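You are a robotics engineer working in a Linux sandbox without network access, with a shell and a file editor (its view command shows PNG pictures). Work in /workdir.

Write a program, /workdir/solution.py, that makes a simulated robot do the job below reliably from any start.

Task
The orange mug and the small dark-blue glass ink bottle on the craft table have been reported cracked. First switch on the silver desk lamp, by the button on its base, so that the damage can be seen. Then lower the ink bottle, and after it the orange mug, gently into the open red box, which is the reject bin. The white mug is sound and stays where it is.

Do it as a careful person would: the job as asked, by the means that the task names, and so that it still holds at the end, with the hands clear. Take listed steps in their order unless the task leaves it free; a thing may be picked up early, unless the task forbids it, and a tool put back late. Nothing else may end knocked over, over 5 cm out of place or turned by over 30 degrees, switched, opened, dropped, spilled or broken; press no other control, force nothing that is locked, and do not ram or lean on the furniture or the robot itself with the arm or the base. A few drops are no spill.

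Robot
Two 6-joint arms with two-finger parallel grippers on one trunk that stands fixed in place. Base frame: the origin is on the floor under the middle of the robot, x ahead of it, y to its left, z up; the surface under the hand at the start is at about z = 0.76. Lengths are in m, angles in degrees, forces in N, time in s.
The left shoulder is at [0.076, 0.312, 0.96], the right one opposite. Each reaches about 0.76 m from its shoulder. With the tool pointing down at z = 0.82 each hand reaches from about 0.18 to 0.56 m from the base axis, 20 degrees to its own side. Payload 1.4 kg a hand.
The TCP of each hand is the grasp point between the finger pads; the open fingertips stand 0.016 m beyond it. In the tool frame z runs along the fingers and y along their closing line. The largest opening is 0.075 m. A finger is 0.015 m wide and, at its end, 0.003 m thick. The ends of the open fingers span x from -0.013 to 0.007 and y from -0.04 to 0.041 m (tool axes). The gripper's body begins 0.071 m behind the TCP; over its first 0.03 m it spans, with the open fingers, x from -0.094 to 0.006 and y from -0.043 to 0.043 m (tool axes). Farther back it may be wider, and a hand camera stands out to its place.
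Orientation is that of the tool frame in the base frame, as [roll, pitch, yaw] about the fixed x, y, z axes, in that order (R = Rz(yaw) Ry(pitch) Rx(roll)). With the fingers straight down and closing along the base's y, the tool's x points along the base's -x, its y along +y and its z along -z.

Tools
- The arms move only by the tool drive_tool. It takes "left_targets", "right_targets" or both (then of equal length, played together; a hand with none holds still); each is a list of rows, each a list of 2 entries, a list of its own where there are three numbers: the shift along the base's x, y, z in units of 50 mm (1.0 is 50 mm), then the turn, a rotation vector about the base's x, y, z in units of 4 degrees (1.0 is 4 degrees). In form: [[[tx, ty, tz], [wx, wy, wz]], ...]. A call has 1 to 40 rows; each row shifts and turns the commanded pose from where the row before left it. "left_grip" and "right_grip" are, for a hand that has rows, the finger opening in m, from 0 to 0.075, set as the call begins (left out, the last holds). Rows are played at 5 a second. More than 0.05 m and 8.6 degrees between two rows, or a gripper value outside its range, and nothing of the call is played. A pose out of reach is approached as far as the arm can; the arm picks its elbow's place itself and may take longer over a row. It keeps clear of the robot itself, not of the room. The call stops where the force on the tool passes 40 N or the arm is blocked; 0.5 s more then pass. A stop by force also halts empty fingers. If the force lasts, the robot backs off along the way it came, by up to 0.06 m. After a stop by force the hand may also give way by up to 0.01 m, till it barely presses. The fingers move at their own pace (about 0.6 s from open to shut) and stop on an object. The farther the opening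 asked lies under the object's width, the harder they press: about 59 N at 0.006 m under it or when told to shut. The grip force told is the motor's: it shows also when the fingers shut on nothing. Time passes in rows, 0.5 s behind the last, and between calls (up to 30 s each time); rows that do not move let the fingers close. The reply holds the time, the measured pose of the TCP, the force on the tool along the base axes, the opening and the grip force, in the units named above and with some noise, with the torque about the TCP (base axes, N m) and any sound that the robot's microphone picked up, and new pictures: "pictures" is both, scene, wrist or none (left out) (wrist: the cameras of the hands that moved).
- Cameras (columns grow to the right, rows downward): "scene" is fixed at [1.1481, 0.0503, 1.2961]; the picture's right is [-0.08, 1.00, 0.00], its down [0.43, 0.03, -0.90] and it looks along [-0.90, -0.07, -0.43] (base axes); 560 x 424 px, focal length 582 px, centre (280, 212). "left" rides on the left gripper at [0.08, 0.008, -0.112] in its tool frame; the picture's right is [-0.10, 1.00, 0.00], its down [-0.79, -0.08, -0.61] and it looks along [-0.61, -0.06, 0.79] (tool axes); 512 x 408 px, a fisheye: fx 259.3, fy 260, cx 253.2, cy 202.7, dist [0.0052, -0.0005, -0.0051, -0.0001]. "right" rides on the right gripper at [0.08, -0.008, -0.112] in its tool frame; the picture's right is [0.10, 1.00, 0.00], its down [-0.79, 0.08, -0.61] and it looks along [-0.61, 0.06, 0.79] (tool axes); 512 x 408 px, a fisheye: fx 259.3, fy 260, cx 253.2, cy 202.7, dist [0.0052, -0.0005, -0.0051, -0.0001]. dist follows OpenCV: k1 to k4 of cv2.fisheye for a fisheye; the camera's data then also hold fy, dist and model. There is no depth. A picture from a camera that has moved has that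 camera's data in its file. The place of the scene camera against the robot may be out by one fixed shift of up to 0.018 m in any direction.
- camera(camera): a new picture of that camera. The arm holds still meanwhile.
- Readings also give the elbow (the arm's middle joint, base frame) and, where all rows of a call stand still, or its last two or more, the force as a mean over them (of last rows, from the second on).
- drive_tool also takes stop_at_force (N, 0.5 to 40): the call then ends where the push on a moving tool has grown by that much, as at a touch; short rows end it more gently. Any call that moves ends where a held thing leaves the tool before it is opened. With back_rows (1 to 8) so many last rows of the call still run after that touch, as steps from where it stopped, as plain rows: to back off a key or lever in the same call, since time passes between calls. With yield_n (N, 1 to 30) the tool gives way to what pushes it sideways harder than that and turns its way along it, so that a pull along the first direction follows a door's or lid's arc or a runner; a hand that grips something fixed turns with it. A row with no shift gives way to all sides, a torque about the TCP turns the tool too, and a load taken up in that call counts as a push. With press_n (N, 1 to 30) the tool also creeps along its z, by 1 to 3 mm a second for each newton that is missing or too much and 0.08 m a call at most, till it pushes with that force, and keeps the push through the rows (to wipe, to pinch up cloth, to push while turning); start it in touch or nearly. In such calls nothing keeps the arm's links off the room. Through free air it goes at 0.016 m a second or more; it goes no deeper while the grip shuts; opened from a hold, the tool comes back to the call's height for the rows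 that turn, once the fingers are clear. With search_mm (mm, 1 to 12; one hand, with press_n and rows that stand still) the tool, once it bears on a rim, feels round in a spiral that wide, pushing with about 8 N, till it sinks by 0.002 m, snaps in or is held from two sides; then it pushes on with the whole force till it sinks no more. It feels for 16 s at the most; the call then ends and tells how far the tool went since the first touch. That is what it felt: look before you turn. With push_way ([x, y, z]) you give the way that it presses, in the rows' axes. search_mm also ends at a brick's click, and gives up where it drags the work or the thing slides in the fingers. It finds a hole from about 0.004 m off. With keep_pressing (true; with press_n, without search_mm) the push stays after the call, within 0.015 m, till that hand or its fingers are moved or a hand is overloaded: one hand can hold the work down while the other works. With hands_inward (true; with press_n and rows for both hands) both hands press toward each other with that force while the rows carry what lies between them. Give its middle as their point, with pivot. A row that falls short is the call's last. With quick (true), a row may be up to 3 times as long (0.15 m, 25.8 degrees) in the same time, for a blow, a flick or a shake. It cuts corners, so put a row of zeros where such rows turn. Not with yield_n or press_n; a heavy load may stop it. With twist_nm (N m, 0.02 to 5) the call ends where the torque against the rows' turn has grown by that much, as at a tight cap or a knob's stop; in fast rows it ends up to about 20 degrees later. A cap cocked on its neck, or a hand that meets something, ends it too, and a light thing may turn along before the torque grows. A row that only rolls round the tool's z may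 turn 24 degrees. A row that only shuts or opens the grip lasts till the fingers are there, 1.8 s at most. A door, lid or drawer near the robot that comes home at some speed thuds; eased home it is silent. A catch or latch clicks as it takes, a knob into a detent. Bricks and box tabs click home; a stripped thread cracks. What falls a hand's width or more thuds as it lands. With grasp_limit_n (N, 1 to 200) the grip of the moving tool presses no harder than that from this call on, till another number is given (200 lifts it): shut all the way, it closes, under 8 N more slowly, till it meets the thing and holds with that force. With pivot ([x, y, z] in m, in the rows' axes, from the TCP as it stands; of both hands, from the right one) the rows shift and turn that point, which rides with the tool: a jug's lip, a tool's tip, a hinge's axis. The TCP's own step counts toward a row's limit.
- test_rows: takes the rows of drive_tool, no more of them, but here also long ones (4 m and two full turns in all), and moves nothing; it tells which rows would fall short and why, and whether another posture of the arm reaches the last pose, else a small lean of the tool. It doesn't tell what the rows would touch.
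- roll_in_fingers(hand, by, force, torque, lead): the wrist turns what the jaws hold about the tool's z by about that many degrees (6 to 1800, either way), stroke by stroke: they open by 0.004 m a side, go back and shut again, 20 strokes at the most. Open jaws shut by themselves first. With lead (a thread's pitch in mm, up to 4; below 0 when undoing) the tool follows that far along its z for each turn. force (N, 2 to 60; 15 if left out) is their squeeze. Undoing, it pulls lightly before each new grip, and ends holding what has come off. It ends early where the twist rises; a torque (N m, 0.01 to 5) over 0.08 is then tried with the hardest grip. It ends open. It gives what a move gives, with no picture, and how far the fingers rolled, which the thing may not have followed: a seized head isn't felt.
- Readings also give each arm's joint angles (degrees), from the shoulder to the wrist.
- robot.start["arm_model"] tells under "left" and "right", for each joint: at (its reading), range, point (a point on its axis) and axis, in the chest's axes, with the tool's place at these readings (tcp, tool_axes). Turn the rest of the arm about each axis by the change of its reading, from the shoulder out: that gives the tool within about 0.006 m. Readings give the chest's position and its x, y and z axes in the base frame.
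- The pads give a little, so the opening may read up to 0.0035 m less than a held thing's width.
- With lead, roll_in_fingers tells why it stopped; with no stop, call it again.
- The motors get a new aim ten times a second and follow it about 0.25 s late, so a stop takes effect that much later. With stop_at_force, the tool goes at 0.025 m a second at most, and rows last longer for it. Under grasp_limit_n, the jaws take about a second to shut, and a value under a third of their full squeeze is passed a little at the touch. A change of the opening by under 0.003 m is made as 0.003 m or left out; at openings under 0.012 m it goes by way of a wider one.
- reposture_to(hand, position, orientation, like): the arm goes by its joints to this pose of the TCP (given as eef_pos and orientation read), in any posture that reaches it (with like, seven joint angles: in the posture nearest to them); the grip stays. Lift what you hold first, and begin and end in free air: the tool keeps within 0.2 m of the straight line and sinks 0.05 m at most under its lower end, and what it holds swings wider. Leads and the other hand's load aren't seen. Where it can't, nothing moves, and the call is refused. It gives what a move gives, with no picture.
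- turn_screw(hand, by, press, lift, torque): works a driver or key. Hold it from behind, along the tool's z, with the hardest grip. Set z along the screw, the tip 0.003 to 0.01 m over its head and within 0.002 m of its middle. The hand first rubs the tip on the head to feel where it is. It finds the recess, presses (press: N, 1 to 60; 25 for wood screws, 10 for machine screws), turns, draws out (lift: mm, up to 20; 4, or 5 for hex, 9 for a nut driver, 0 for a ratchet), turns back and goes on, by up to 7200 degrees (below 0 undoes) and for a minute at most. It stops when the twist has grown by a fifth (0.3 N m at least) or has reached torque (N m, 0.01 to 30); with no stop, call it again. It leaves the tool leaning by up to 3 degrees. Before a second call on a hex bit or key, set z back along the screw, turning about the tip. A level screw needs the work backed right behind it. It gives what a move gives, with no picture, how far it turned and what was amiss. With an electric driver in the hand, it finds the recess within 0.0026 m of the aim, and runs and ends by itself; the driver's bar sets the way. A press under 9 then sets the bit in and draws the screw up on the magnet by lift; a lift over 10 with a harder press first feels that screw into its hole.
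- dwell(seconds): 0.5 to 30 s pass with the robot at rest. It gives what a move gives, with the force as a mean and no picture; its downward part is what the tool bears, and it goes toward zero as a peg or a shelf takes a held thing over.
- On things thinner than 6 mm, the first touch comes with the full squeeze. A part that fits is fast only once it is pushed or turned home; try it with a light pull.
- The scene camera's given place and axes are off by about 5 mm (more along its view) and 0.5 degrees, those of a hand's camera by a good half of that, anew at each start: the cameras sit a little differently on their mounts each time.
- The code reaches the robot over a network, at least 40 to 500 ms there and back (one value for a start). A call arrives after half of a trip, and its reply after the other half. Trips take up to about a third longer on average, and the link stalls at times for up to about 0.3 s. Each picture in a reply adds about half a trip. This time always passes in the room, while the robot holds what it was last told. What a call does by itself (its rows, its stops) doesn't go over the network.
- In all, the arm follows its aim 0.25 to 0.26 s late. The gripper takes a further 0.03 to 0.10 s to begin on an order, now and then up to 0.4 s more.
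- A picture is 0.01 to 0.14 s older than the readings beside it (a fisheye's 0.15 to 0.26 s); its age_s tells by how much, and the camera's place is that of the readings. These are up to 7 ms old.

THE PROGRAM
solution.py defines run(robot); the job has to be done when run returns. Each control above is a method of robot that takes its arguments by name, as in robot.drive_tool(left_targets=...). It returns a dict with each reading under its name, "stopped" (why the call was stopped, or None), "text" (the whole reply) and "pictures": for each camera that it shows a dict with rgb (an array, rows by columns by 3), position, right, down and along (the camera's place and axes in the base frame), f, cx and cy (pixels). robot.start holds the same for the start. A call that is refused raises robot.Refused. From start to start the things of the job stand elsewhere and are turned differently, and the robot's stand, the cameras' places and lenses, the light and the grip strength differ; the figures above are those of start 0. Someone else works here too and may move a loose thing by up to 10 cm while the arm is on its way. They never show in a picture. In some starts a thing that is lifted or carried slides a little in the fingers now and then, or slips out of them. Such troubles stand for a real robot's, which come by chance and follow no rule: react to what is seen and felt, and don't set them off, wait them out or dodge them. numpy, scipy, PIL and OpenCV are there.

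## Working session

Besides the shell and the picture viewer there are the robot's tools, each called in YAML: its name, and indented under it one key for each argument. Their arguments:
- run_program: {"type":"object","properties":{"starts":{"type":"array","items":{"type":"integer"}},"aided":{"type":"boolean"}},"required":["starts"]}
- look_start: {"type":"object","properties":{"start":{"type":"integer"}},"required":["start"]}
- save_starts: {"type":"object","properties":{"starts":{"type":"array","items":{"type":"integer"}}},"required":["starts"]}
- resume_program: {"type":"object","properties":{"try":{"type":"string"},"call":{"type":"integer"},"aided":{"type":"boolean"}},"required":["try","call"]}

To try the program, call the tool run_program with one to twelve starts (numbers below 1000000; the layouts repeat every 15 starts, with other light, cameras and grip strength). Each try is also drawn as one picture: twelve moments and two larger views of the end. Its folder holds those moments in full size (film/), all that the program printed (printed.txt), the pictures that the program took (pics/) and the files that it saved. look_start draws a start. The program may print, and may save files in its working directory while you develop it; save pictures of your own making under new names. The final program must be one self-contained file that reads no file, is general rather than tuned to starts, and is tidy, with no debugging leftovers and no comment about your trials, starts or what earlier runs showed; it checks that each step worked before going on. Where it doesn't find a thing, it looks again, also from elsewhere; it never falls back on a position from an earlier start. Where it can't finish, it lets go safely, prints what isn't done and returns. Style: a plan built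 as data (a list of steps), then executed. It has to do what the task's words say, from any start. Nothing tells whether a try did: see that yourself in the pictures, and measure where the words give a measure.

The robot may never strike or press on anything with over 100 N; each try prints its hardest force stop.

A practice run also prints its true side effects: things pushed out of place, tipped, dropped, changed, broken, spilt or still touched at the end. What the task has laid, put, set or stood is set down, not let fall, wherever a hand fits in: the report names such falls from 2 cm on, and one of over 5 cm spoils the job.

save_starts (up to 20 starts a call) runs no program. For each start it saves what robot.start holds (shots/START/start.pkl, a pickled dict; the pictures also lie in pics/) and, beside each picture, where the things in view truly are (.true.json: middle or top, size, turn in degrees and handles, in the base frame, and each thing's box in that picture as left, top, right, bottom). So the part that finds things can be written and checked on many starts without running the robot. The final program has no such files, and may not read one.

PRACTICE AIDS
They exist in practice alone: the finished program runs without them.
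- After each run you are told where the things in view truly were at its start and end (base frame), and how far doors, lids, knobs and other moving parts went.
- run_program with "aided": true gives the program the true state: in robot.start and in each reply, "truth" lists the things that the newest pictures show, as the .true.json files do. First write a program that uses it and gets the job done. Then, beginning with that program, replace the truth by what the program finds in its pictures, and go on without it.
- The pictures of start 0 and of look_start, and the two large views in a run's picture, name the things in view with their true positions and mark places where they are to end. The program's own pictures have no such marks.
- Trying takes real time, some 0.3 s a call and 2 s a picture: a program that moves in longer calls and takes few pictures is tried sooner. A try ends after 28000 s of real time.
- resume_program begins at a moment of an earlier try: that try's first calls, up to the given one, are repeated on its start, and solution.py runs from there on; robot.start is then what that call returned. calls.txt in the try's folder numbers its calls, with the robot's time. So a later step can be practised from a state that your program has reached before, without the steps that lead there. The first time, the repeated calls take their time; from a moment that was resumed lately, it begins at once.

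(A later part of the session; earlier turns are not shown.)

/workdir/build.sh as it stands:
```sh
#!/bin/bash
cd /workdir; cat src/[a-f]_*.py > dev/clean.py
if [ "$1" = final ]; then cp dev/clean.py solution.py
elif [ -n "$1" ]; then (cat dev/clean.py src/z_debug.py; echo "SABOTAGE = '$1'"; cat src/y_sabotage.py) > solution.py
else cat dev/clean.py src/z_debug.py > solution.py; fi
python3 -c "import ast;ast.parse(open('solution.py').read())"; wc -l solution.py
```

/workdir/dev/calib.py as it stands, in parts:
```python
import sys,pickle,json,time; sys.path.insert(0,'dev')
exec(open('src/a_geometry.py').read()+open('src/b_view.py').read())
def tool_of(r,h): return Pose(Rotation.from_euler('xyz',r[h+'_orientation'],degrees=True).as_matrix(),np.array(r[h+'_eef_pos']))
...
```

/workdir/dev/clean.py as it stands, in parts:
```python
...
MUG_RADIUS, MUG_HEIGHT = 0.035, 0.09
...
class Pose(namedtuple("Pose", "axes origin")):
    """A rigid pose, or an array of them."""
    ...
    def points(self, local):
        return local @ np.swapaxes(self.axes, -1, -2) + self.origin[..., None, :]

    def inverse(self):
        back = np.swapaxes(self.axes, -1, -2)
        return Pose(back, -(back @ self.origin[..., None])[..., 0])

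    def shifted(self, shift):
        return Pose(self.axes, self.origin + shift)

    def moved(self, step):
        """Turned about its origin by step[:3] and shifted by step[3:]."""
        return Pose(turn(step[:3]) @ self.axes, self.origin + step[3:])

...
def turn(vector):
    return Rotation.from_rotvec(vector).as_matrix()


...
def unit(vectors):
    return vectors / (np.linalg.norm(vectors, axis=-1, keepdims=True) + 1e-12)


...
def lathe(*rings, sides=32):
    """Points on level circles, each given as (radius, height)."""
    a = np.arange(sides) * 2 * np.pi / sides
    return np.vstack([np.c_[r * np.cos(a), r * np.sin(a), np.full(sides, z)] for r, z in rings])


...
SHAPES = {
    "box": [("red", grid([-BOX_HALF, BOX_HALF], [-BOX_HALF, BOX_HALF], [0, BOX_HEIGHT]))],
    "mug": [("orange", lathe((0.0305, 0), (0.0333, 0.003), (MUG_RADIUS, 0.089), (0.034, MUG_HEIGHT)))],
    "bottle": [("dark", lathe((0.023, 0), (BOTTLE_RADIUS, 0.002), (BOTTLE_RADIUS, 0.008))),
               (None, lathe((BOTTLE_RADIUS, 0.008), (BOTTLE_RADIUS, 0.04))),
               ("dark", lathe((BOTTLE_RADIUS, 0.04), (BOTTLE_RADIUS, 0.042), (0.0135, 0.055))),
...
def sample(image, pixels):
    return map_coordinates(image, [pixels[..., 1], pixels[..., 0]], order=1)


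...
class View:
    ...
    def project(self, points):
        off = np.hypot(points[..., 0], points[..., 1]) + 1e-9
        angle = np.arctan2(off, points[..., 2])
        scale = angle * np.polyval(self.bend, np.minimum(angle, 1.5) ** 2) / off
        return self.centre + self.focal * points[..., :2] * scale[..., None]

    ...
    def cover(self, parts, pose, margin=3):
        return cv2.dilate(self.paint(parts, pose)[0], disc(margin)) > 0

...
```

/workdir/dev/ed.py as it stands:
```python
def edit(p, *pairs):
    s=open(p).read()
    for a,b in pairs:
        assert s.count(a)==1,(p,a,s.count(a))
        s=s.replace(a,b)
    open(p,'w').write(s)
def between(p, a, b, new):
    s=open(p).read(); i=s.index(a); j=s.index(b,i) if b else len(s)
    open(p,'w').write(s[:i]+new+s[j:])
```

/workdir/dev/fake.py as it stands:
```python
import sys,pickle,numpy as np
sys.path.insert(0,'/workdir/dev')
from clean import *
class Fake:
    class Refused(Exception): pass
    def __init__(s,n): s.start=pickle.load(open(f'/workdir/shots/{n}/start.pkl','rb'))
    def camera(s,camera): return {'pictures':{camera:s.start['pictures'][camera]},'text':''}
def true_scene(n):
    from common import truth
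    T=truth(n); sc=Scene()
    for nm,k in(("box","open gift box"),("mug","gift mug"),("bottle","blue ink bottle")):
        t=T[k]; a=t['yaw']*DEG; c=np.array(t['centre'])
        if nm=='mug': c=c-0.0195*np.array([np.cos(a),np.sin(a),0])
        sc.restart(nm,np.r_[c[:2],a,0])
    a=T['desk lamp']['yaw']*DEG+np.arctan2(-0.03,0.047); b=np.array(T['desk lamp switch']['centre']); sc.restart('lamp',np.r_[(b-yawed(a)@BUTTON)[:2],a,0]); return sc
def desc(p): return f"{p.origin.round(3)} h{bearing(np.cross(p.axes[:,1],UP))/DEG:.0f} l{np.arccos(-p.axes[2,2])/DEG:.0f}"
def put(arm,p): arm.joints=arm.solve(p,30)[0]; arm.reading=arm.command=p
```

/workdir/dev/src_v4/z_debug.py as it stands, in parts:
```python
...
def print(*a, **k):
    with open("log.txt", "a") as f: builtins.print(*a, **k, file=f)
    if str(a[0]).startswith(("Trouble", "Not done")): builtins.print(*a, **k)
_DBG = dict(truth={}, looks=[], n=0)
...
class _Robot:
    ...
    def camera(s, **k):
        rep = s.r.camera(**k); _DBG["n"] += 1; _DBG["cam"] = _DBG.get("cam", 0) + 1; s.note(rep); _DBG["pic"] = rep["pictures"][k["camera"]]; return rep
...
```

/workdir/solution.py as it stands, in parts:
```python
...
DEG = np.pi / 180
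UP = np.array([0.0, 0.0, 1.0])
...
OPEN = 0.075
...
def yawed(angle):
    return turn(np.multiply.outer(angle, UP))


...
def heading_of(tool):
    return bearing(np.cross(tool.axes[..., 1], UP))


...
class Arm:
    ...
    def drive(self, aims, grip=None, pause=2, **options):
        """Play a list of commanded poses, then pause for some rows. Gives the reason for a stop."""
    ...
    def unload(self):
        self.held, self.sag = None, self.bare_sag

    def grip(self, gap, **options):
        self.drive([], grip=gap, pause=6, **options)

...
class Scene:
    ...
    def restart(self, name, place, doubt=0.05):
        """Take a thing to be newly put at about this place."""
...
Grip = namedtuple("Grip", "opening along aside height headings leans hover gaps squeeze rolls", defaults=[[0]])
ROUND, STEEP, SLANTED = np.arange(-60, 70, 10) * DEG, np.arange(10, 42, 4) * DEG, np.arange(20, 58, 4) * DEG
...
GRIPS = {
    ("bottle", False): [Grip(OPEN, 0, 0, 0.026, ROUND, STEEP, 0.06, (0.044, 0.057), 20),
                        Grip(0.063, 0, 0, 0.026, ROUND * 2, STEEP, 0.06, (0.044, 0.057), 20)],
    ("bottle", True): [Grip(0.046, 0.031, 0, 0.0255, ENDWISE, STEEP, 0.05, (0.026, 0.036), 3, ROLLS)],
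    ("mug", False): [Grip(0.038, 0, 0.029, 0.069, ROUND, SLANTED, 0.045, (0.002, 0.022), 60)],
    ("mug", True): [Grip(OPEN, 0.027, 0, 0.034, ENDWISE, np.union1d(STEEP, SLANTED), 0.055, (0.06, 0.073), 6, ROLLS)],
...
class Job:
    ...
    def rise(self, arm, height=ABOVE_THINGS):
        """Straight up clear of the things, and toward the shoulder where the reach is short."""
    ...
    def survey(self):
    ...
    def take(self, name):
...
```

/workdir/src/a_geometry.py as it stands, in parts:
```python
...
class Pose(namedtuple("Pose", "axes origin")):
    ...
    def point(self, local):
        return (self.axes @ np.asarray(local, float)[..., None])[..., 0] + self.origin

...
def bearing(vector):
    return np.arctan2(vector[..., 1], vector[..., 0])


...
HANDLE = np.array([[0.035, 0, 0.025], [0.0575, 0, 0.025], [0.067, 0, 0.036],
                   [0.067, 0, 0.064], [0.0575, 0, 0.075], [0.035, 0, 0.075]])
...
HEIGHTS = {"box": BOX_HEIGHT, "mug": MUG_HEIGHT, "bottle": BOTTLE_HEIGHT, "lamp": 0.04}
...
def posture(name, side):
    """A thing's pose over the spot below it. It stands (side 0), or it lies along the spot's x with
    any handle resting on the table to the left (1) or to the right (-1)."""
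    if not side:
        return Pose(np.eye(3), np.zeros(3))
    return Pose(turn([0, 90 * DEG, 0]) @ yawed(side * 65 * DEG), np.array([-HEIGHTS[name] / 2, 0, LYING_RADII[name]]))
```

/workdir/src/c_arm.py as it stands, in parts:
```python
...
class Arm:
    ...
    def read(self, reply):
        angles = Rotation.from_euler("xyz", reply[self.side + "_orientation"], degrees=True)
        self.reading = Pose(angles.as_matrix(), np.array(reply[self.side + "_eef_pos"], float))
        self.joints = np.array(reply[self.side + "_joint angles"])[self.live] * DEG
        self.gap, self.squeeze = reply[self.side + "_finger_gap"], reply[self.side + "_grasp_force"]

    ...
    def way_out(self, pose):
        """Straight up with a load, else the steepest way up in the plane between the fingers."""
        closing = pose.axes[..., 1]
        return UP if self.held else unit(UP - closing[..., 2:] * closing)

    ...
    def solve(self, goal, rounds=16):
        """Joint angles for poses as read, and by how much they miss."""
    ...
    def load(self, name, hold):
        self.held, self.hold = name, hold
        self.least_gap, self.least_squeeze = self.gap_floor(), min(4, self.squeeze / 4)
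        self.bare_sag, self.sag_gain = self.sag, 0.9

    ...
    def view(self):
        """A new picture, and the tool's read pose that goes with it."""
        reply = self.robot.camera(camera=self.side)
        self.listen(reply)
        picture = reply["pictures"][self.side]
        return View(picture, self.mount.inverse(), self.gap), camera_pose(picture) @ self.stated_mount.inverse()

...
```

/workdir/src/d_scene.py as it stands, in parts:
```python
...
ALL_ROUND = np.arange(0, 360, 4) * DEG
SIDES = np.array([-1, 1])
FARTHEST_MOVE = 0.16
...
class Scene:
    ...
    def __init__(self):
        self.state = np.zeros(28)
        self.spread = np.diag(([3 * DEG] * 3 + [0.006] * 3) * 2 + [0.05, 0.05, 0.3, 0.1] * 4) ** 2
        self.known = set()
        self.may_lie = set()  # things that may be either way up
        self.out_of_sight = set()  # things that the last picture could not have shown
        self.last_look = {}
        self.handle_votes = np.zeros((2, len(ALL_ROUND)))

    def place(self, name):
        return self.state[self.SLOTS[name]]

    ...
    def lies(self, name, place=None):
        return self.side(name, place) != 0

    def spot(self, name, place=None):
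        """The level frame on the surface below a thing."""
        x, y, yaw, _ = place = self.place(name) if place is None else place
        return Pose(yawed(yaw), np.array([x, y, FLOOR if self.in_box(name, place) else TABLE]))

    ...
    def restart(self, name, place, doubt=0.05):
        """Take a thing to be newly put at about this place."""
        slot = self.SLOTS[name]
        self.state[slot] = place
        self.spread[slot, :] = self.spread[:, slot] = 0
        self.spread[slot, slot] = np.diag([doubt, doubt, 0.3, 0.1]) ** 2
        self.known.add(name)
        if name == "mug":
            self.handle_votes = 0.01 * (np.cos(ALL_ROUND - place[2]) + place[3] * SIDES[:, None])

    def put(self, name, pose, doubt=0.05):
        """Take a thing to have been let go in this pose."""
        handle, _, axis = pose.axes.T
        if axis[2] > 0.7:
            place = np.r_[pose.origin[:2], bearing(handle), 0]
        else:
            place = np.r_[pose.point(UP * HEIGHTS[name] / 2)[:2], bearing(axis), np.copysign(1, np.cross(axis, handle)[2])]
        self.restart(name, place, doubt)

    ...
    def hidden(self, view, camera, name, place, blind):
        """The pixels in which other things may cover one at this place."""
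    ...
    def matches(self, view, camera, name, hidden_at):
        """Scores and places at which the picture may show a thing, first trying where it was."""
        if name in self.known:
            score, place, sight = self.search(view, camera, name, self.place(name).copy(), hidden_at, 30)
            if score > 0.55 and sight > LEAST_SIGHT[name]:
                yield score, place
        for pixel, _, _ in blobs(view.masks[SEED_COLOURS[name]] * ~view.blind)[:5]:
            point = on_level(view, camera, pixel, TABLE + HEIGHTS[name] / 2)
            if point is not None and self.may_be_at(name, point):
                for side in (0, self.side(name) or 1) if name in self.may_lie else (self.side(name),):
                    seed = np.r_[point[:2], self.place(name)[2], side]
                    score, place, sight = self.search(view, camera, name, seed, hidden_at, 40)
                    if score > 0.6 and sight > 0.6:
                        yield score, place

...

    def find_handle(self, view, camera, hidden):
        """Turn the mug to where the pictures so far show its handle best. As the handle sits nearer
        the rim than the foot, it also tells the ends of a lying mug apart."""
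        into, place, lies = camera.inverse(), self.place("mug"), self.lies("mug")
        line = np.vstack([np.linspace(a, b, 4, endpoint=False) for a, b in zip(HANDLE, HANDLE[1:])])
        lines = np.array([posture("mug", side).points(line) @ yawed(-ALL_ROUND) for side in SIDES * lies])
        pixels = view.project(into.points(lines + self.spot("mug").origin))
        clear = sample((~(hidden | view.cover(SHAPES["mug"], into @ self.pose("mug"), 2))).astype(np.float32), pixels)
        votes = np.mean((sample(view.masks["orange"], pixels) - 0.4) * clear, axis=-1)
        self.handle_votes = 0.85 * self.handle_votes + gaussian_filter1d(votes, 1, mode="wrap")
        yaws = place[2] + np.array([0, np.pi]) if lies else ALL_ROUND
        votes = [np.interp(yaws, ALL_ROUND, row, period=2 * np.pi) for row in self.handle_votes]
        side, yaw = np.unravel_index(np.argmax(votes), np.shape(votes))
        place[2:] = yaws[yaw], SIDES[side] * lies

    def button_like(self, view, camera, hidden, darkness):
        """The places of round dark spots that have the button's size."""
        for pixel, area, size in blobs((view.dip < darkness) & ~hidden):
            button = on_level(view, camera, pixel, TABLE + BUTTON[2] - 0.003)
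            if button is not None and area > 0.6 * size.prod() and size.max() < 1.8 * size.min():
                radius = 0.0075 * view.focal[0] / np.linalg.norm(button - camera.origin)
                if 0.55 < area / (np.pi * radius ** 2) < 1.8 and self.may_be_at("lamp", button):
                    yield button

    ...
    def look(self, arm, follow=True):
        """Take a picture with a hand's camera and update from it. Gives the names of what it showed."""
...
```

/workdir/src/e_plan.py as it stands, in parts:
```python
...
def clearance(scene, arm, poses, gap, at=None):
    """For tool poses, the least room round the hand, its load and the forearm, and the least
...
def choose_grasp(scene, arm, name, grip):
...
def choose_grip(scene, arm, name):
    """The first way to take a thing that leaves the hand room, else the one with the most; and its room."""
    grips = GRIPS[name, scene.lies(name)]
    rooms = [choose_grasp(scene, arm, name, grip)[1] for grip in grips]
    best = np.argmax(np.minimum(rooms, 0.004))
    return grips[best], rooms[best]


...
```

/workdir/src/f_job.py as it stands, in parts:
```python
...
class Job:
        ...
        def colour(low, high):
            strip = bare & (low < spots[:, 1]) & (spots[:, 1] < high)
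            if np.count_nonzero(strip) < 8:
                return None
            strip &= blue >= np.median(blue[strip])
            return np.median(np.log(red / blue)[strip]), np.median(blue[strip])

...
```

```bash
cd /workdir && cat > src/x_exp.py <<'E'


# ---- experiment: how the bottle lands when my own grip is loosened (development only)
def _true(tag):
    _DBG["robot"].camera(camera="scene"); t = _DBG["truth"]["blue ink bottle"]; l = _DBG["truth"]["lid"]
    c = np.array(t["centre"]); ax = np.array(l["centre"]) - c
    return c, ax, t["tilt"]
def run(robot):
    _DBG["robot"] = _Robot(robot); job = Job(_DBG["robot"]); arm = job.right
    job.survey()
    for lean, height, ahead, drop, wide in VARIANTS:
        cap = height > 0.05
        GRIPS["bottle", False] = [Grip(OPEN, 0, 0, height, ROUND, np.array([lean * DEG]), 0.06, (0.02, 0.057), 20)]
        global PAD
        PAD = np.array([-0.004 + ahead, 0, 0.008])
        try:
            job.take("bottle"); fwd = yawed(heading_of(arm.pose))[:, 0]; left = np.cross(UP, fwd)
            def show(tag):
                c, ax, tilt = _true(tag)
                builtins.print(f"   {tag}: moved fwd {(c - c0) @ fwd * 1000:.0f} left {(c - c0) @ left * 1000:.0f} up {(c - c0)[2] * 1000:.0f} tilt {tilt} top fwd {ax @ fwd * 1000:.1f} left {ax @ left * 1000:.1f} gap {arm.gap} sq {arm.squeeze}"); return tilt
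            c0 = _true("")[0]; builtins.print(f"lean {lean} height {height} ahead {ahead} drop {drop} wide {wide}")
            show("gripped")
            for h in (0.02, drop): job.rise(arm, job.taken_from.origin[2] + h)
            show("lifted")
            arm.unload(); arm.drive([], grip=min(OPEN, arm.gap + wide), pause=4)
            tilt = show("released")
            job.scene.restart("bottle", np.r_[_true("")[0][:2], 0, 0]); arm.grip(OPEN); job.rise(arm)
            if tilt > 20: return
        except Trouble as e:
            builtins.print("trouble", e); return
E
cat > dev/exp.sh <<'E'
#!/bin/bash
cd /workdir; cat src/[a-f]_*.py src/z_debug.py > solution.py; echo "VARIANTS = $1" >> solution.py; cat src/x_exp.py >> solution.py
E
chmod +x dev/exp.sh; dev/exp.sh "[(10,0.026,0,0.035,0.004),(2,0.026,0,0.04,0.004),(18,0.026,0,0.04,0.02),(18,0.034,0,0.04,0.004),(18,0.026,-0.005,0.04,0.004),(18,0.026,0.005,0.04,0.004),(18,0.026,0,0.04,0.004)]"; tail -3 solution.py
```

```text
            if tilt > 20: return
        except Trouble as e:
            builtins.print("trouble", e); return
```

run_program:
  starts: [304,306]
  aided: true

```text
start 304: the program ran to its end; ended at 131 s after 75 calls; force stops 0; side effects: ink bottle was dropped, not set down; picture: runs/030_start304/film.png
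truly, at the start (base frame, m): desk lamp switch middle [0.453, 0.227, 0.782], slid to -0.0 (shut 0.0, open 0.002); blue ink bottle middle [0.42, 0.06, 0.794], turned -90.0 degrees; open gift box middle [0.455, -0.15, 0.8], turned 43.0 degrees; gift mug middle [0.559, 0.08, 0.805], turned 0.0 degrees; lid middle [0.42, 0.06, 0.823], turned -90.0 degrees; desk lamp middle [0.5, 0.299, 0.988], turned 180.0 degrees; transfer mug middle [0.499, -0.34, 0.805], turned 0.0 degrees
truly, at the end (base frame, m): desk lamp switch middle [0.453, 0.227, 0.782], slid to -0.0 (shut 0.0, open 0.002); blue ink bottle middle [0.175, 0.023, 0.08], turned 92.0 degrees; open gift box middle [0.455, -0.15, 0.8], turned 43.0 degrees; gift mug middle [0.559, 0.08, 0.805], turned 0.0 degrees; desk lamp middle [0.5, 0.299, 0.988], turned 180.0 degrees; glue stick middle [0.66, 0.08, 0.808], turned -90.0 degrees; marker pen middle [0.64, -0.04, 0.769], turned -82.0 degrees; pencil middle [0.685, -0.04, 0.764], turned -95.0 degrees; invitation box middle [0.685, 0.25, 0.766], turned -93.0 degrees; roll of washi tape middle [0.65, -0.18, 0.767], turned -90.0 degrees; leather coaster middle [0.8, 0.12, 0.762], turned -90.0 degrees
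truly, parts that move: desk lamp switch slides from 0 (shut) to 2 (open) mm: -0 at the start, -0 to -0 on the way, -0 at the end
lean 10 height 0.026 ahead 0 drop 0.035 wide 0.004
   gripped: moved fwd 0 left 0 up 0 tilt 0 top fwd 0.0 left 0.0 gap 0.0499 sq 17.3
   lifted: moved fwd -5 left -3 up 27 tilt 2 top fwd 0.3 left 1.0 gap 0.0499 sq 16.4
   released: moved fwd -36 left 41 up 0 tilt 0 top fwd 0.0 left 0.0 gap 0.0538 sq 0.1
lean 2 height 0.026 ahead 0 drop 0.04 wide 0.004
   gripped: moved fwd 1 left 1 up -2 tilt 0 top fwd 0.0 left 0.0 gap 0.0515 sq 15.9
   lifted: moved fwd 0 left -1 up 32 tilt 1 top fwd 0.0 left 0.0 gap 0.0515 sq 16.2
   released: moved fwd 3 left 7 up -2 tilt 0 top fwd 0.0 left 0.0 gap 0.0557 sq 0.0
lean 18 height 0.026 ahead 0 drop 0.04 wide 0.02
   gripped: moved fwd 0 left 0 up 0 tilt 0 top fwd 0.0 left 0.0 gap 0.0513 sq 15.8
   lifted: moved fwd -4 left -0 up 38 tilt 2 top fwd 1.4 left -0.2 gap 0.0513 sq 16.5
   released: moved fwd -178 left 119 up -714 tilt 0 top fwd 175.9 left -119.8 gap 0.0713 sq 0.1
trouble the hand cannot get at the bottle

start 306: the program ran to its end; ended at 131 s after 92 calls; force stops 0; side effects: ink bottle was dropped, not set down; picture: runs/030_start306/film.png
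truly, at the start (base frame, m): desk lamp switch middle [0.453, 0.127, 0.782], slid to -0.0 (shut 0.0, open 0.002); blue ink bottle middle [0.42, -0.04, 0.794], turned -90.0 degrees; open gift box middle [0.482, -0.229, 0.8], turned 112.0 degrees; gift mug middle [0.559, -0.02, 0.805], turned 0.0 degrees; lid middle [0.42, -0.04, 0.823], turned -90.0 degrees; desk lamp middle [0.5, 0.199, 0.988], turned 180.0 degrees; transfer mug middle [0.499, -0.44, 0.805], turned 0.0 degrees
truly, at the end (base frame, m): desk lamp switch middle [0.453, 0.127, 0.782], slid to -0.0 (shut 0.0, open 0.002); blue ink bottle middle [0.22, 0.022, 0.071], turned 44.0 degrees; open gift box middle [0.482, -0.229, 0.8], turned 112.0 degrees; gift mug middle [0.559, -0.02, 0.805], turned 0.0 degrees; desk lamp middle [0.5, 0.199, 0.988], turned 180.0 degrees; glue stick middle [0.66, -0.02, 0.808], turned -90.0 degrees; marker pen middle [0.64, -0.14, 0.769], turned -82.0 degrees; pencil middle [0.685, -0.14, 0.764], turned -95.0 degrees; roll of washi tape middle [0.65, -0.28, 0.767], turned -90.0 degrees; invitation box middle [0.685, 0.15, 0.766], turned -93.0 degrees; transfer mug middle [0.499, -0.44, 0.805], turned 0.0 degrees; roll of washi tape middle [0.68, -0.33, 0.767], turned -90.0 degrees; roll of washi tape middle [0.65, -0.38, 0.767], turned -90.0 degrees; leather coaster middle [0.805, -0.095, 0.762], turned -90.0 degrees; leather coaster middle [0.8, 0.02, 0.762], turned -90.0 degrees
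truly, parts that move: desk lamp switch slides from 0 (shut) to 2 (open) mm: -0 at the start, -0 to -0 on the way, -0 at the end
lean 10 height 0.026 ahead 0 drop 0.035 wide 0.004
   gripped: moved fwd 0 left 0 up 0 tilt 0 top fwd 0.0 left 0.0 gap 0.0514 sq 16.9
   lifted: moved fwd -3 left -3 up 33 tilt 1 top fwd 1.1 left 0.9 gap 0.0514 sq 16.6
   released: moved fwd -12 left 4 up 0 tilt 0 top fwd 0.0 left 0.0 gap 0.0554 sq 0.0
lean 2 height 0.026 ahead 0 drop 0.04 wide 0.004
   gripped: moved fwd 0 left 0 up 0 tilt 0 top fwd 0.0 left 0.0 gap 0.05 sq 18.2
   lifted: moved fwd -3 left 3 up 39 tilt 1 top fwd 0.9 left -1.1 gap 0.05 sq 17.9
   released: moved fwd -13 left 9 up 0 tilt 0 top fwd 0.0 left 0.0 gap 0.054 sq 0.0
lean 18 height 0.026 ahead 0 drop 0.04 wide 0.02
   gripped: moved fwd 0 left 0 up 0 tilt 0 top fwd 0.0 left 0.0 gap 0.0504 sq 16.5
   lifted: moved fwd -6 left 0 up 38 tilt 1 top fwd 0.8 left -0.6 gap 0.0504 sq 17.1
   released: moved fwd -4 left -1 up 0 tilt 0 top fwd 0.0 left 0.0 gap 0.0703 sq 0.1
lean 18 height 0.034 ahead 0 drop 0.04 wide 0.004
   gripped: moved fwd 0 left 0 up 0 tilt 0 top fwd 0.0 left 0.0 gap 0.05 sq 16.3
   lifted: moved fwd -4 left -1 up 37 tilt 1 top fwd 0.8 left -0.6 gap 0.05 sq 16.6
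   released: moved fwd -104 left 165 up -722 tilt 90 top fwd 100.2 left -166.4 gap 0.054 sq 0.0
```

```bash
cd /workdir && grep -l "mug([^ ]*TILT[89]" runs/*/log.txt | while read f; do echo $(dirname $f | cut -c6-) $(grep "mug([^ ]*TILT[89]" $f | awk '{print $1}' | tr -d '#' | head -8 | tr '\n' ' '); done; cat dev/replay.py
```

```text
022_start317 70 72 76 79 99
022_start318 68 70 74 77 112
022_start319 73 75 79 81 85 87
022_start320 74 76 78 81 83 85 88 90
022_start321 109
024_start316 69 71 73 76 101
024_start319 76 78 81 83 86
026_start302 96 98 100 102 105 129
026_start303 91 93 95 97 100
026_start306 90 92 94 96 99
026_start307 98 100 102 104 107 134
027_start301 78 80 82 84 87
029_start302 75 77 79 81 87 89 91 93
029_start306 77 80 82 86 91 94 96 99
029_start307 80 82 84 86
import sys, pickle, glob, copy, os, numpy as np, cv2
sys.path.insert(0, '/workdir/dev')
from clean import *
import clean
class Cam:
    def __init__(s, pic, side): s.p = {'pictures': {side: pic}, 'text': ''}
    def camera(s, camera): return s.p
def load(path):
    d = pickle.load(open(path, 'rb')); run = os.path.dirname(path)
    files = [f for f in sorted(glob.glob(run + '/pics/*.png')) if not os.path.basename(f).startswith('000_')]
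    f = files[d['cam'] - 1]; assert d['arm']['side'] in f, (f, path)
    pic = dict(d['pic'], rgb=cv2.imread(f)[..., ::-1].copy())
    sc = Scene(); fresh = sc.state, sc.spread; sc.__dict__.update(d['scene'])
    if len(sc.state) == 24:
        ix = np.array([k for k in range(28) if k < 12 or k % 4 != 3])
        fresh[0][ix] = sc.state; fresh[1][np.ix_(ix, ix)] = sc.spread; sc.state, sc.spread = fresh
    arm = Arm.__new__(Arm); arm.__dict__.update({a: Pose(*b) if isinstance(b, tuple) and len(b) == 2 else b for a, b in d['arm'].items()})
    arm.robot = Cam(pic, arm.side); arm.__dict__.setdefault('clicks', 0)
    return sc, arm, d
def errors(sc, seen, P, arm):
    out = {}
    for n in sorted(seen):
        if n != arm.held and n in P:
            e = sc.place(n)[:3] - P[n][:3]; per = {"box": np.pi / 2, "bottle": 1e-9}.get(n, 2 * np.pi)
            out[n] = (round(e[0] * 1000), round(e[1] * 1000), round(((e[2] + per / 2) % per - per / 2) / DEG)) + (('LIES', round(sc.place(n)[2] / DEG)) if sc.lies(n) else ())
        else: out[n] = 'held' if n == arm.held else tuple((sc.place(n) * [1000, 1000, 1 / DEG, 1]).round().astype(int).tolist())
    return out
def overlay(sc, arm, view, reading, seen):
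    im = view.rgb.astype(np.uint8)[..., ::-1].copy(); cam = reading.moved(arm.error) @ arm.mount
    for n in SHAPES:
        if n == arm.held: pose = arm.mount.inverse() @ arm.hold
        elif n in sc.known: pose = cam.inverse() @ sc.pose(n)
        else: continue
        for o in view.paint(SHAPES[n], pose)[1]:
            for p in view.project(o)[::2]: cv2.circle(im, tuple(np.round(np.clip(p, -9, 999)).astype(int)), 0, (0, 255, 0) if n in seen else (255, 0, 255), -1)
    m = np.zeros_like(im); m[:] = 200
    for k, c in (('spot', (150, 220, 150)), ('dark', (40, 40, 40)), ('blue', (255, 0, 0)), ('red', (0, 0, 220)), ('orange', (0, 165, 255))):
        if k in view.masks: m[view.masks[k] > 0.5] = c
    m[view.blind] = m[view.blind] // 2 + 100
    return im, m
if __name__ == '__main__':
    tiles = []; masks = '-n' not in sys.argv
    for a in [a for a in sys.argv[1:] if a[0] != '-']:
        r, ks = a.split(':')
        for k in ks.split(','):
            path = glob.glob(f'/workdir/runs/{r}/look{int(k):03d}.pkl')[0]
            sc, arm, d = load(path); sc.may_lie |= {'bottle', 'mug'} if '-l' in sys.argv else set(); seen = sc.look(arm, **d['k']); print(r, k, errors(sc, seen, d['truth'], arm))
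            im, m = overlay(sc, arm, *arm.view(), seen); cv2.putText(im, f'{r} {k}', (5, 400), 0, 0.45, (0, 255, 255))
            tiles += [im, m] if masks else [im]
    cols = 4 if masks else 3
    tiles += [tiles[0] * 0] * (-len(tiles) % cols)
    cv2.imwrite('/workdir/dev/g.png', np.vstack([np.hstack(tiles[i:i + cols]) for i in range(0, len(tiles), cols)]))
```

```bash
cd /workdir/dev && cat > t_ends.py <<'E'
import sys, glob, pickle, os, re, cv2, numpy as np
runs = {'022_start317':[70,72,76],'022_start318':[68,70,74],'022_start319':[73,75,79],'022_start320':[74,76,78],'024_start316':[69,71,73],'024_start319':[76,78,81],'026_start302':[96,98,102],'026_start303':[91,93,97],'026_start306':[90,92,96],'026_start307':[98,100,104],'027_start301':[78,80,84],'029_start302':[75,77,81],'029_start306':[77,80,86],'029_start307':[80,82,86]}
tiles=[]
for r,ks in runs.items():
    for k in ks:
        d=pickle.load(open(f'/workdir/runs/{r}/look{k:03d}.pkl','rb'))
        files=[f for f in sorted(glob.glob(f'/workdir/runs/{r}/pics/*.png')) if not os.path.basename(f).startswith('000_')]
        im=cv2.imread(files[d['cam']-1]); hsv=cv2.cvtColor(im,cv2.COLOR_BGR2HSV)
        m=((hsv[...,0]>10)&(hsv[...,0]<25)&(hsv[...,1]>170)).astype(np.uint8); n,_,st,c=cv2.connectedComponentsWithStats(m); j=1+st[1:,4].argmax()
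        x,y,w,h=st[j,:4]; s=int(max(w,h)*1.25); t=cv2.resize(cv2.getRectSubPix(im,(s,s),(x+w/2,y+h/2)),(170,170))
        cv2.putText(t,f'{r[1:3]}_{r[-3:]} {k}',(2,12),0,0.4,(0,255,0)); tiles.append(t)
tiles+=[tiles[0]*0]*(-len(tiles)%9)
cv2.imwrite('g.png',np.vstack([np.hstack(tiles[i:i+9]) for i in range(0,len(tiles),9)]))
E
OMP_NUM_THREADS=1 python3 t_ends.py
```

```text
(no output)
```

View /workdir/dev/g.png

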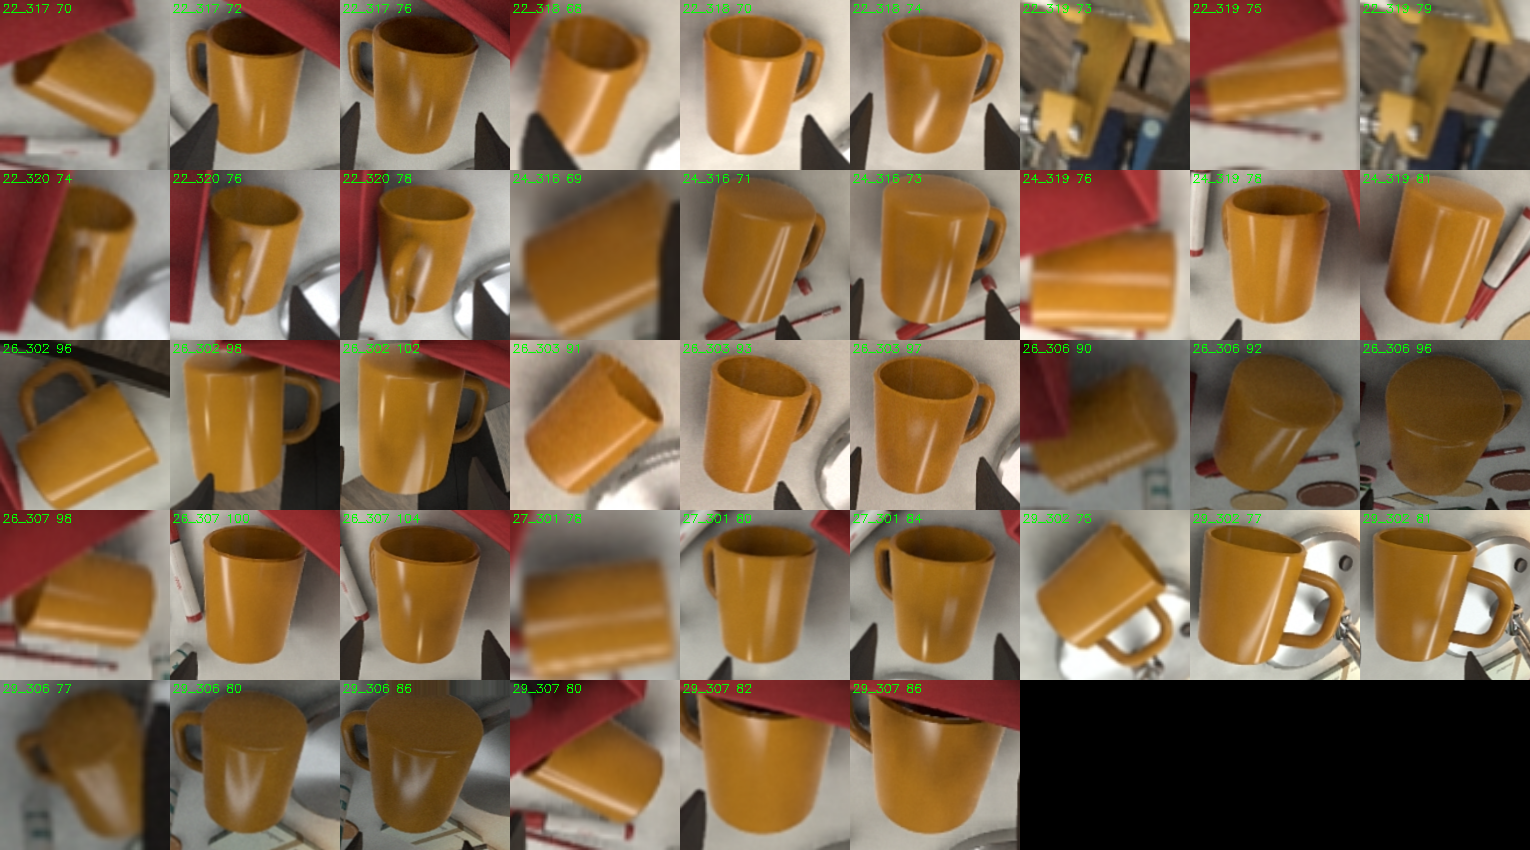

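```bash
cd /workdir && ./build.sh >/dev/null && cd dev && cat > t_ends2.py <<'E'
from replay import *
runs = {'022_start317':([70,72,76],'open'),'022_start318':([68,70,74],'open'),'022_start320':([74,76,78],'open'),'024_start316':([69,71,73],'foot'),'024_start319':([78,81],'open,foot'),'026_start302':([96,98,102],'foot'),'026_start303':([91,93,97],'open'),'026_start306':([90,92,96],'foot'),'026_start307':([98,100,104],'open'),'027_start301':([78,80,84],'open'),'029_start302':([75,77,81],'open'),'029_start306':([77,80,86],'foot'),'029_start307':([80,82,86],'open')}
for r,(ks,lab) in runs.items():
    out=[]
    for k in ks:
        sc,arm,d=load(f'/workdir/runs/{r}/look{k:03d}.pkl'); sc.may_lie={'mug'}; sc.handle_votes=np.zeros((2,90))
        if not r.startswith('029'):
            for n in SHAPES: sc.place(n)[3]=0
            if 'mug' in sc.known and k!=ks[0]: sc.place('mug')[3]=1
        seen=sc.look(arm,**d['k']); view,reading=arm.view(); camera=reading.moved(arm.error)@arm.mount
        if 'mug' not in seen or not sc.lies('mug'): out.append('   -   '); continue
        pose=camera.inverse()@sc.pose('mug'); h=pose.inverse().origin[2]; end=np.clip(h,0,MUG_HEIGHT)
        rings=view.project(pose.points(lathe(*[(q,end) for q in np.arange(0.018,0.035,0.001)]))).reshape(-1,32,2)
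        red=sample(view.rgb[...,0],rings); ok=sample((view.masks['orange']>0)*1.0,rings)>0.99
        hid=sc.hidden(view,camera,'mug',sc.place('mug'),view.blind); clear=(sample(hid*1.0,rings)<0.01).all(axis=0)
        rise=np.log(np.max((red*ok)[10:],axis=0)+1)-np.log(np.median(red[:10],axis=0)+1)
        out.append(f'{abs(h-end)*1000:4.0f}/{np.linalg.norm(pose.origin)*1000:3.0f} n{clear.sum():2d} '+(f'{np.median(rise[clear]):5.2f} {np.percentile(rise[clear],25):5.2f} {np.percentile(rise[clear],75):5.2f}' if clear.any() else ''))
    print(r[:3]+r[-4:],lab,' | '.join(out))
E
OMP_NUM_THREADS=1 python3 t_ends2.py
```

```text
022t317 open  157/495 n 3  0.58  0.50  0.59 |   84/271 n20  0.42  0.26  0.92 |   56/214 n27  0.26  0.12  0.61
022t318 open  240/506 n32  0.09  0.02  0.20 |   86/263 n32  0.14  0.04  0.22 |   60/213 n32  0.10  0.02  0.20
022t320 open  181/461 n21  0.08  0.04  0.21 |   90/269 n29  0.10  0.04  0.26 |   60/218 n32  0.13  0.04  0.28
024t316 foot  140/531 n 0  |   85/200 n32  0.04 -1.18  0.13 |   65/162 n32  0.04 -4.87  0.10
024t319 open,foot   64/259 n32  0.18  0.09  0.25 |   67/214 n32  0.03 -1.28  0.10
026t302 foot    0/410 n32 -0.01 -0.04  0.01 |   66/215 n16  0.26  0.10  0.44 |   57/170 n21  0.22  0.05  0.35
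026t303 open  126/482 n32  0.09  0.04  0.23 |   77/264 n32  0.11 -0.01  0.22 |   64/172 n32  0.11 -0.01  0.19
026t306 foot  241/572 n32 -0.04 -4.54  0.05 |  117/178 n32  0.05 -0.03  0.15 |  103/133 n32  0.06 -0.03  0.14
026t307 open  142/626 n 9  0.46  0.23  0.57 |   69/220 n24  0.24  0.12  0.32 |   54/212 n32  0.13  0.05  0.26
027t301 open   16/556 n32 -4.96 -5.07 -0.00 |   63/250 n32  0.13  0.04  0.30 |   56/213 n32  0.17  0.06  0.37
029t302 open   57/450 n32  0.06  0.01  0.11 |   50/223 n32  0.08 -0.04  0.18 |   35/162 n32  0.13  0.03  0.25
029t306 foot  418/565 n30 -0.01 -0.05  0.05 |  113/192 n32  0.02 -0.05  0.07 |   70/125 n23  0.06  0.02  0.09
029t307 open  109/477 n 0  |  115/278 n 0  |   87/231 n 0 
```

```bash
cd /workdir/dev && python3 - <<'E'
s=open('t_ends2.py').read()
a=s.index("        rings=");b=s.index("    print(r[:3]")
s=s[:a]+'''        hid=sc.hidden(view,camera,'mug',sc.place('mug'),view.blind)
        P=lathe(*[(q,end) for q in np.arange(0.004,0.027,0.003)]); pix=view.project(pose.points(P)); ok=sample(hid*1.0,pix)<0.01
        B=lathe(*[(0.034,z) for z in (0.02,0.035,0.055,0.07)]); eye=pose.inverse().origin; B=B[(B[:,:2]@unit(eye[:2]))>0.017]; pb=view.project(pose.points(B))
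        if ok.sum()<20 or abs(h-end)<0.02: out.append('   .   '); continue
        f=np.array([np.median(sample(view.colour[...,c],pix[ok])) for c in range(3)]); b=np.array([np.median(sample(view.colour[...,c],pb)) for c in range(3)])
        rr=sample(view.colour[...,0],pix[ok]); spread=np.log(np.percentile(rr,90)/np.percentile(rr,10))
        out.append(f'R {f[0]/b[0]:.2f} b/r {f[2]/f[0]:.2f} ({b[2]/b[0]:.2f}) sp {spread:.2f}')
'''+s[b:]
open('t_ends3.py','w').write(s)
E
OMP_NUM_THREADS=1 python3 t_ends3.py
```

```text
022t317 open R 0.48 b/r 0.05 (0.24) sp 0.05 | R 0.25 b/r 0.03 (0.23) sp 0.28 | R 0.29 b/r 0.02 (0.22) sp 0.30
022t318 open R 0.61 b/r 0.12 (0.24) sp 0.25 | R 0.65 b/r 0.12 (0.25) sp 0.19 | R 0.76 b/r 0.11 (0.24) sp 0.14
022t320 open R 0.77 b/r 0.15 (0.28) sp 0.13 | R 0.58 b/r 0.13 (0.22) sp 0.15 | R 0.65 b/r 0.13 (0.22) sp 0.14
024t316 foot    .    | R 0.82 b/r 0.37 (0.20) sp 0.12 | R 0.96 b/r 0.39 (0.20) sp 0.09
024t319 open,foot R 0.52 b/r 0.07 (0.21) sp 0.27 | R 0.91 b/r 0.46 (0.18) sp 0.08
026t302 foot    .    | R 0.69 b/r 0.50 (0.17) sp 0.71 | R 0.77 b/r 0.44 (0.19) sp 0.67
026t303 open R 0.78 b/r 0.10 (0.23) sp 0.15 | R 0.70 b/r 0.14 (0.23) sp 0.17 | R 0.76 b/r 0.12 (0.24) sp 0.24
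026t306 foot R 0.93 b/r 0.33 (0.21) sp 0.15 | R 0.80 b/r 0.24 (0.21) sp 0.20 | R 0.82 b/r 0.23 (0.31) sp 0.21
026t307 open R 0.53 b/r 0.10 (0.21) sp 0.15 | R 0.47 b/r 0.05 (0.21) sp 0.28 | R 0.49 b/r 0.04 (0.21) sp 0.18
027t301 open    .    | R 0.51 b/r 0.06 (0.22) sp 0.38 | R 0.59 b/r 0.07 (0.21) sp 0.37
029t302 open R 0.72 b/r 0.19 (0.23) sp 0.11 | R 0.71 b/r 0.11 (0.24) sp 0.09 | R 0.74 b/r 0.10 (0.22) sp 0.13
029t306 foot R 0.81 b/r 0.22 (0.25) sp 0.26 | R 0.84 b/r 0.26 (0.32) sp 0.17 | R 0.89 b/r 0.29 (0.33) sp 0.14
029t307 open    .    |    .    |    .   
```

```bash
cd /workdir/dev && cat > t_room.py <<'E'
from replay import *
sc,arm,d=load(sys.argv[1]); sc.look(arm,**d['k']); name=sys.argv[2]
grip=choose_grip(sc,arm,name)[0]; goal,room=choose_grasp(sc,arm,name,grip)
for up in (0,grip.hover):
    p=goal.shifted(up*arm.way_out(goal)); ps=Pose(p.axes[None],p.origin[None])
    j,m=arm.solve(Pose(turn(-arm.error[:3]) @ ps.axes, ps.origin - arm.error[3:]))
    print(up,clearance(sc,arm,ps,grip.opening,name),(j/DEG).round(0),m)
print((arm.limits/DEG).round(0), sc.place(name), goal.origin, goal.axes[:,1])
for n in list(sc.known):
    s2=copy.deepcopy(sc); s2.known={n}; print(n,clearance(s2,arm,Pose(goal.axes[None],goal.origin[None]),grip.opening,name)[0])
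E
OMP_NUM_THREADS=1 python3 t_room.py /workdir/runs/029_start306/look086.pkl mug; cat t_plan4.py
```

```text
0 (array([-0.00382022]), array([0.02674737])) [[30. 65. 51. 31. 85. -4.]] [3.20642601e-16]
0.055 (array([0.00415276]), array([0.01920147])) [[30. 62. 43. 41. 85. -4.]] [1.67598798e-16]
[[-148.  -88.   24.  -88.    2. -118.]
 [ 173.  118.  175.   88.  178.  118.]] [ 0.56144226 -0.00503045  0.64117738 -1.        ] [0.57671811 0.00637108 0.79812099] [-5.98139401e-01  8.01392075e-01  2.15243052e-17]
box [0.0412607]
lamp [-0.00382022]
mug [-0.00155957]
bottle [0.05117978]
# fallen things: room for the grip
from fake import *
import clean
from multiprocessing import Pool
name=sys.argv[1]
def one(a_):
    n,k=a_; r=np.random.default_rng(n*100+k)
    f=Fake(n); j=Job(f); sc=true_scene(n); a=j.right
    home=Pose(tool_axes(.2,.4),np.array([.33,-.08,1.03]))
    put(a,home)
    if name=='mug':
        g=choose_grip(sc,a,'bottle')[0]; p,room=choose_grasp(sc,a,'bottle',g); put(a,p)
        a.held,a.hold,a.gap='bottle',p.inverse()@sc.pose('bottle'),.051; sc.known.discard('bottle')
        p,room=choose_spot(sc,a); put(a,p); sc.put('bottle',p@a.hold); a.held=None
    m0=sc.place(name).copy()
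    for _ in range(100):
        an=r.uniform(-np.pi,np.pi); d=r.uniform(.02,.1); sc.restart(name,np.r_[m0[:2]+d*np.array([np.cos(an),np.sin(an)]),r.uniform(-np.pi,np.pi),r.choice([-1,1])])
        b=load_balls(name); pts=sc.pose(name).points(b[:,:3])
        if not sc.in_box(name) and min((to_thing(s,sc.pose(nm).inverse().points(pts))-b[:,3]).min() for s,nm in(('box','box'),('lamp base','lamp'),('mug','mug')) if nm!=name)>0: break
    put(a,home); a.gap=OPEN
    g=choose_grip(sc,a,name)[0]; p,r1=choose_grasp(sc,a,name,g)
    return n,k,r1*1000,np.degrees(np.arcsin(p.axes[2,1])),sc.place(name).copy(),desc(p)
if __name__=='__main__':
    with Pool(2) as p: R=p.map(one,[(n,k) for n in [0,1,2,3,4,5,6,7,23,9,10,11,12,13,14] for k in range(8)])
    A=np.array([r[2:4] for r in R]); print(len(A),'ok',(A[:,0]>-3).sum(),'>3',(A[:,0]>3).sum(),np.percentile(A[:,0],[10,25,50]).round(0),'roll',np.percentile(abs(A[:,1]),[25,50,75,90]).round(0))
    for r in R:
        if '-v' in sys.argv and r[2]<-3: print(r[0],r[1],'%.0f %.0f'%r[2:4],(r[4]*[1000,1000,57.3,1]).round(0),r[5])
```

```bash
cd /workdir && cp -r src dev/src_v5a && cat dev/ed.py && python3 - <<'E'
import sys; sys.path.insert(0,'dev')
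from ed import *
edit('src/a_geometry.py',
('''    """A thing's pose over the spot below it. It stands (side 0), or it lies along the spot's x with
    any handle resting on the table to the left (1) or to the right (-1)."""''',
'''    """A thing's pose over the spot below it. It stands (side 0), or it lies along the spot's x with
    any handle so many sixteenths of a turn from straight down, to the left or (below 0) the right."""'''),
('yawed(side * 65 * DEG)','yawed(side * np.pi / 8)'))
edit('src/d_scene.py',
('SIDES = np.array([-1, 1])','ON_TABLE = 3  # the side of a lying mug whose handle rests on the table\nSIDES = np.r_[-7:1 - ON_TABLE, ON_TABLE:9]'),
('np.zeros((2, len(ALL_ROUND)))','np.zeros((len(SIDES), len(ALL_ROUND)))'),
('0.01 * (np.cos(ALL_ROUND - place[2]) + place[3] * SIDES[:, None])','0.01 * (np.cos(ALL_ROUND - place[2]) + (SIDES[:, None] == place[3]))'),
('''            place = np.r_[pose.point(UP * HEIGHTS[name] / 2)[:2], bearing(axis), np.copysign(1, np.cross(axis, handle)[2])]''',
'''            side = np.copysign(ON_TABLE, np.cross(axis, handle)[2])
            place = np.r_[pose.point(UP * HEIGHTS[name] / 2)[:2], bearing(axis), side]'''),
('(0, self.side(name) or 1)','(0, self.side(name) or ON_TABLE)'))
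between('src/d_scene.py','    def find_handle','    def button_like','''    def mouth_vote(self, view, camera, hidden):
        """Above 0 if a lying mug's mouth is at the end where it is taken to be, below 0 if at the
        other. Its inside is a purer orange than its foot, which has a sheen."""
        pose = camera.inverse() @ self.pose("mug")
        beyond = pose.inverse().origin[2] - MUG_HEIGHT / 2
        face = view.project(pose.points(lathe(*[(r, MUG_HEIGHT * (beyond > 0)) for r in (0.008, 0.016, 0.024)])))
        face = face[sample((~hidden).astype(np.float32), face) > 0.99]
        if abs(beyond) < 0.065 or len(face) < 12:
            return 0.0
        red, blue = (np.median(sample(view.colour[..., c], face)) for c in (0, 2))
        return np.sign(beyond) * np.clip(0.18 - blue / (red + 0.001), -0.1, 0.1)

    def find_handle(self, view, camera, hidden):
        """Turn the mug to where the pictures so far show its handle, and if it lies its mouth, best."""
        into, place, lies = camera.inverse(), self.place("mug"), self.lies("mug")
        line = np.vstack([np.linspace(a, b, 4, endpoint=False) for a, b in zip(HANDLE, HANDLE[1:])])
        lines = np.array([posture("mug", side).points(line) @ yawed(-ALL_ROUND) for side in SIDES * lies])
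        pixels = view.project(into.points(lines + self.spot("mug").origin))
        clear = sample((~(hidden | view.cover(SHAPES["mug"], into @ self.pose("mug"), 2))).astype(np.float32), pixels)
        votes = np.mean((sample(view.masks["orange"], pixels) - 0.4) * clear, axis=-1)
        if lies:
            votes += 3 * self.mouth_vote(view, camera, hidden) * np.cos(ALL_ROUND - place[2])
            votes[np.abs(SIDES) == ON_TABLE] += 0.03
        self.handle_votes = 0.85 * self.handle_votes + gaussian_filter1d(votes, 1, mode="wrap")
        yaws = place[2] + np.array([0, np.pi]) if lies else ALL_ROUND
        votes = [np.interp(yaws, ALL_ROUND, row, period=2 * np.pi) for row in self.handle_votes]
        side, yaw = np.unravel_index(np.argmax(votes), np.shape(votes))
        place[2:] = yaws[yaw], SIDES[side] * lies

''')
E
sed -n '/def find_handle/,/def button_like/p' src/d_scene.py | tail -5; ./build.sh; cd dev; cat > t_ends4.py <<'E'
from replay import *
runs = {'022_start317':([70,72,76],'open'),'022_start318':([68,70,74],'open'),'022_start320':([74,76,78],'open'),'024_start316':([69,71,73],'foot'),'024_start319':([78,81],'open,foot'),'026_start302':([96,98,102],'foot'),'026_start303':([91,93,97],'open'),'026_start306':([90,92,96],'foot'),'026_start307':([98,100,104],'open'),'027_start301':([78,80,84],'open'),'029_start302':([75,77,81],'open'),'029_start306':([77,80,86],'foot'),'029_start307':([80,82,86],'open')}
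for r,(ks,lab) in runs.items():
    out=[]; prev=None
    for k in ks:
        sc,arm,d=load(f'/workdir/runs/{r}/look{k:03d}.pkl'); sc.may_lie={'mug'}; sc.handle_votes=np.zeros((len(SIDES),90))
        for n in SHAPES: sc.place(n)[3]=0
        if prev is not None: sc.restart('mug',prev.place('mug').copy(),0.005); sc.handle_votes=prev.handle_votes
        seen=sc.look(arm,**d['k']); view,reading=arm.view(); camera=reading.moved(arm.error)@arm.mount
        if 'mug' not in seen or not sc.lies('mug'): out.append('   -   '); continue
        prev=sc; h=(camera.inverse()@sc.pose('mug')).inverse().origin[2]
        out.append(f"{'open' if h>0.045 else 'foot'} yaw {sc.place('mug')[2]/DEG:4.0f} side {sc.side('mug'):2d}")
    print(r[:3]+r[-4:],lab,' | '.join(out))
E
OMP_NUM_THREADS=1 python3 t_ends4.py
```

```text
def edit(p, *pairs):
    s=open(p).read()
    for a,b in pairs:
        assert s.count(a)==1,(p,a,s.count(a))
        s=s.replace(a,b)
    open(p,'w').write(s)
def between(p, a, b, new):
    s=open(p).read(); i=s.index(a); j=s.index(b,i) if b else len(s)
    open(p,'w').write(s[:i]+new+s[j:])
        votes = [np.interp(yaws, ALL_ROUND, row, period=2 * np.pi) for row in self.handle_votes]
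        side, yaw = np.unravel_index(np.argmax(votes), np.shape(votes))
        place[2:] = yaws[yaw], SIDES[side] * lies

    def button_like(self, view, camera, hidden, darkness):
1527 solution.py
022t317 open foot yaw   65 side -3 | open yaw  243 side  3 | open yaw  242 side  3
022t318 open open yaw  189 side -3 | open yaw  193 side -3 | open yaw  194 side -3
022t320 open open yaw  188 side  3 | open yaw  191 side  3 | open yaw  191 side  8
024t316 foot foot yaw  -40 side  3 | foot yaw  -40 side  3 | foot yaw  -41 side  3
024t319 open,foot open yaw  -72 side  3 | foot yaw  -72 side  3
026t302 foot open yaw  139 side  3 | foot yaw  141 side  3 | foot yaw  141 side  3
026t303 open open yaw  166 side -3 | open yaw  165 side -3 | open yaw  164 side -3
026t306 foot foot yaw  -39 side  3 | foot yaw  -41 side  3 | foot yaw  -43 side  3
026t307 open open yaw  263 side  3 | open yaw  259 side  3 | open yaw  258 side  3
027t301 open foot yaw  -64 side  3 | open yaw  -68 side  3 | open yaw  -68 side  3
029t302 open foot yaw  -24 side  5 | open yaw  160 side -7 | open yaw  158 side -7
029t306 foot foot yaw   36 side -3 | foot yaw   37 side -3 | foot yaw   37 side -3
029t307 open foot yaw   69 side -3 | open yaw  244 side  3 | open yaw  245 side  3
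```

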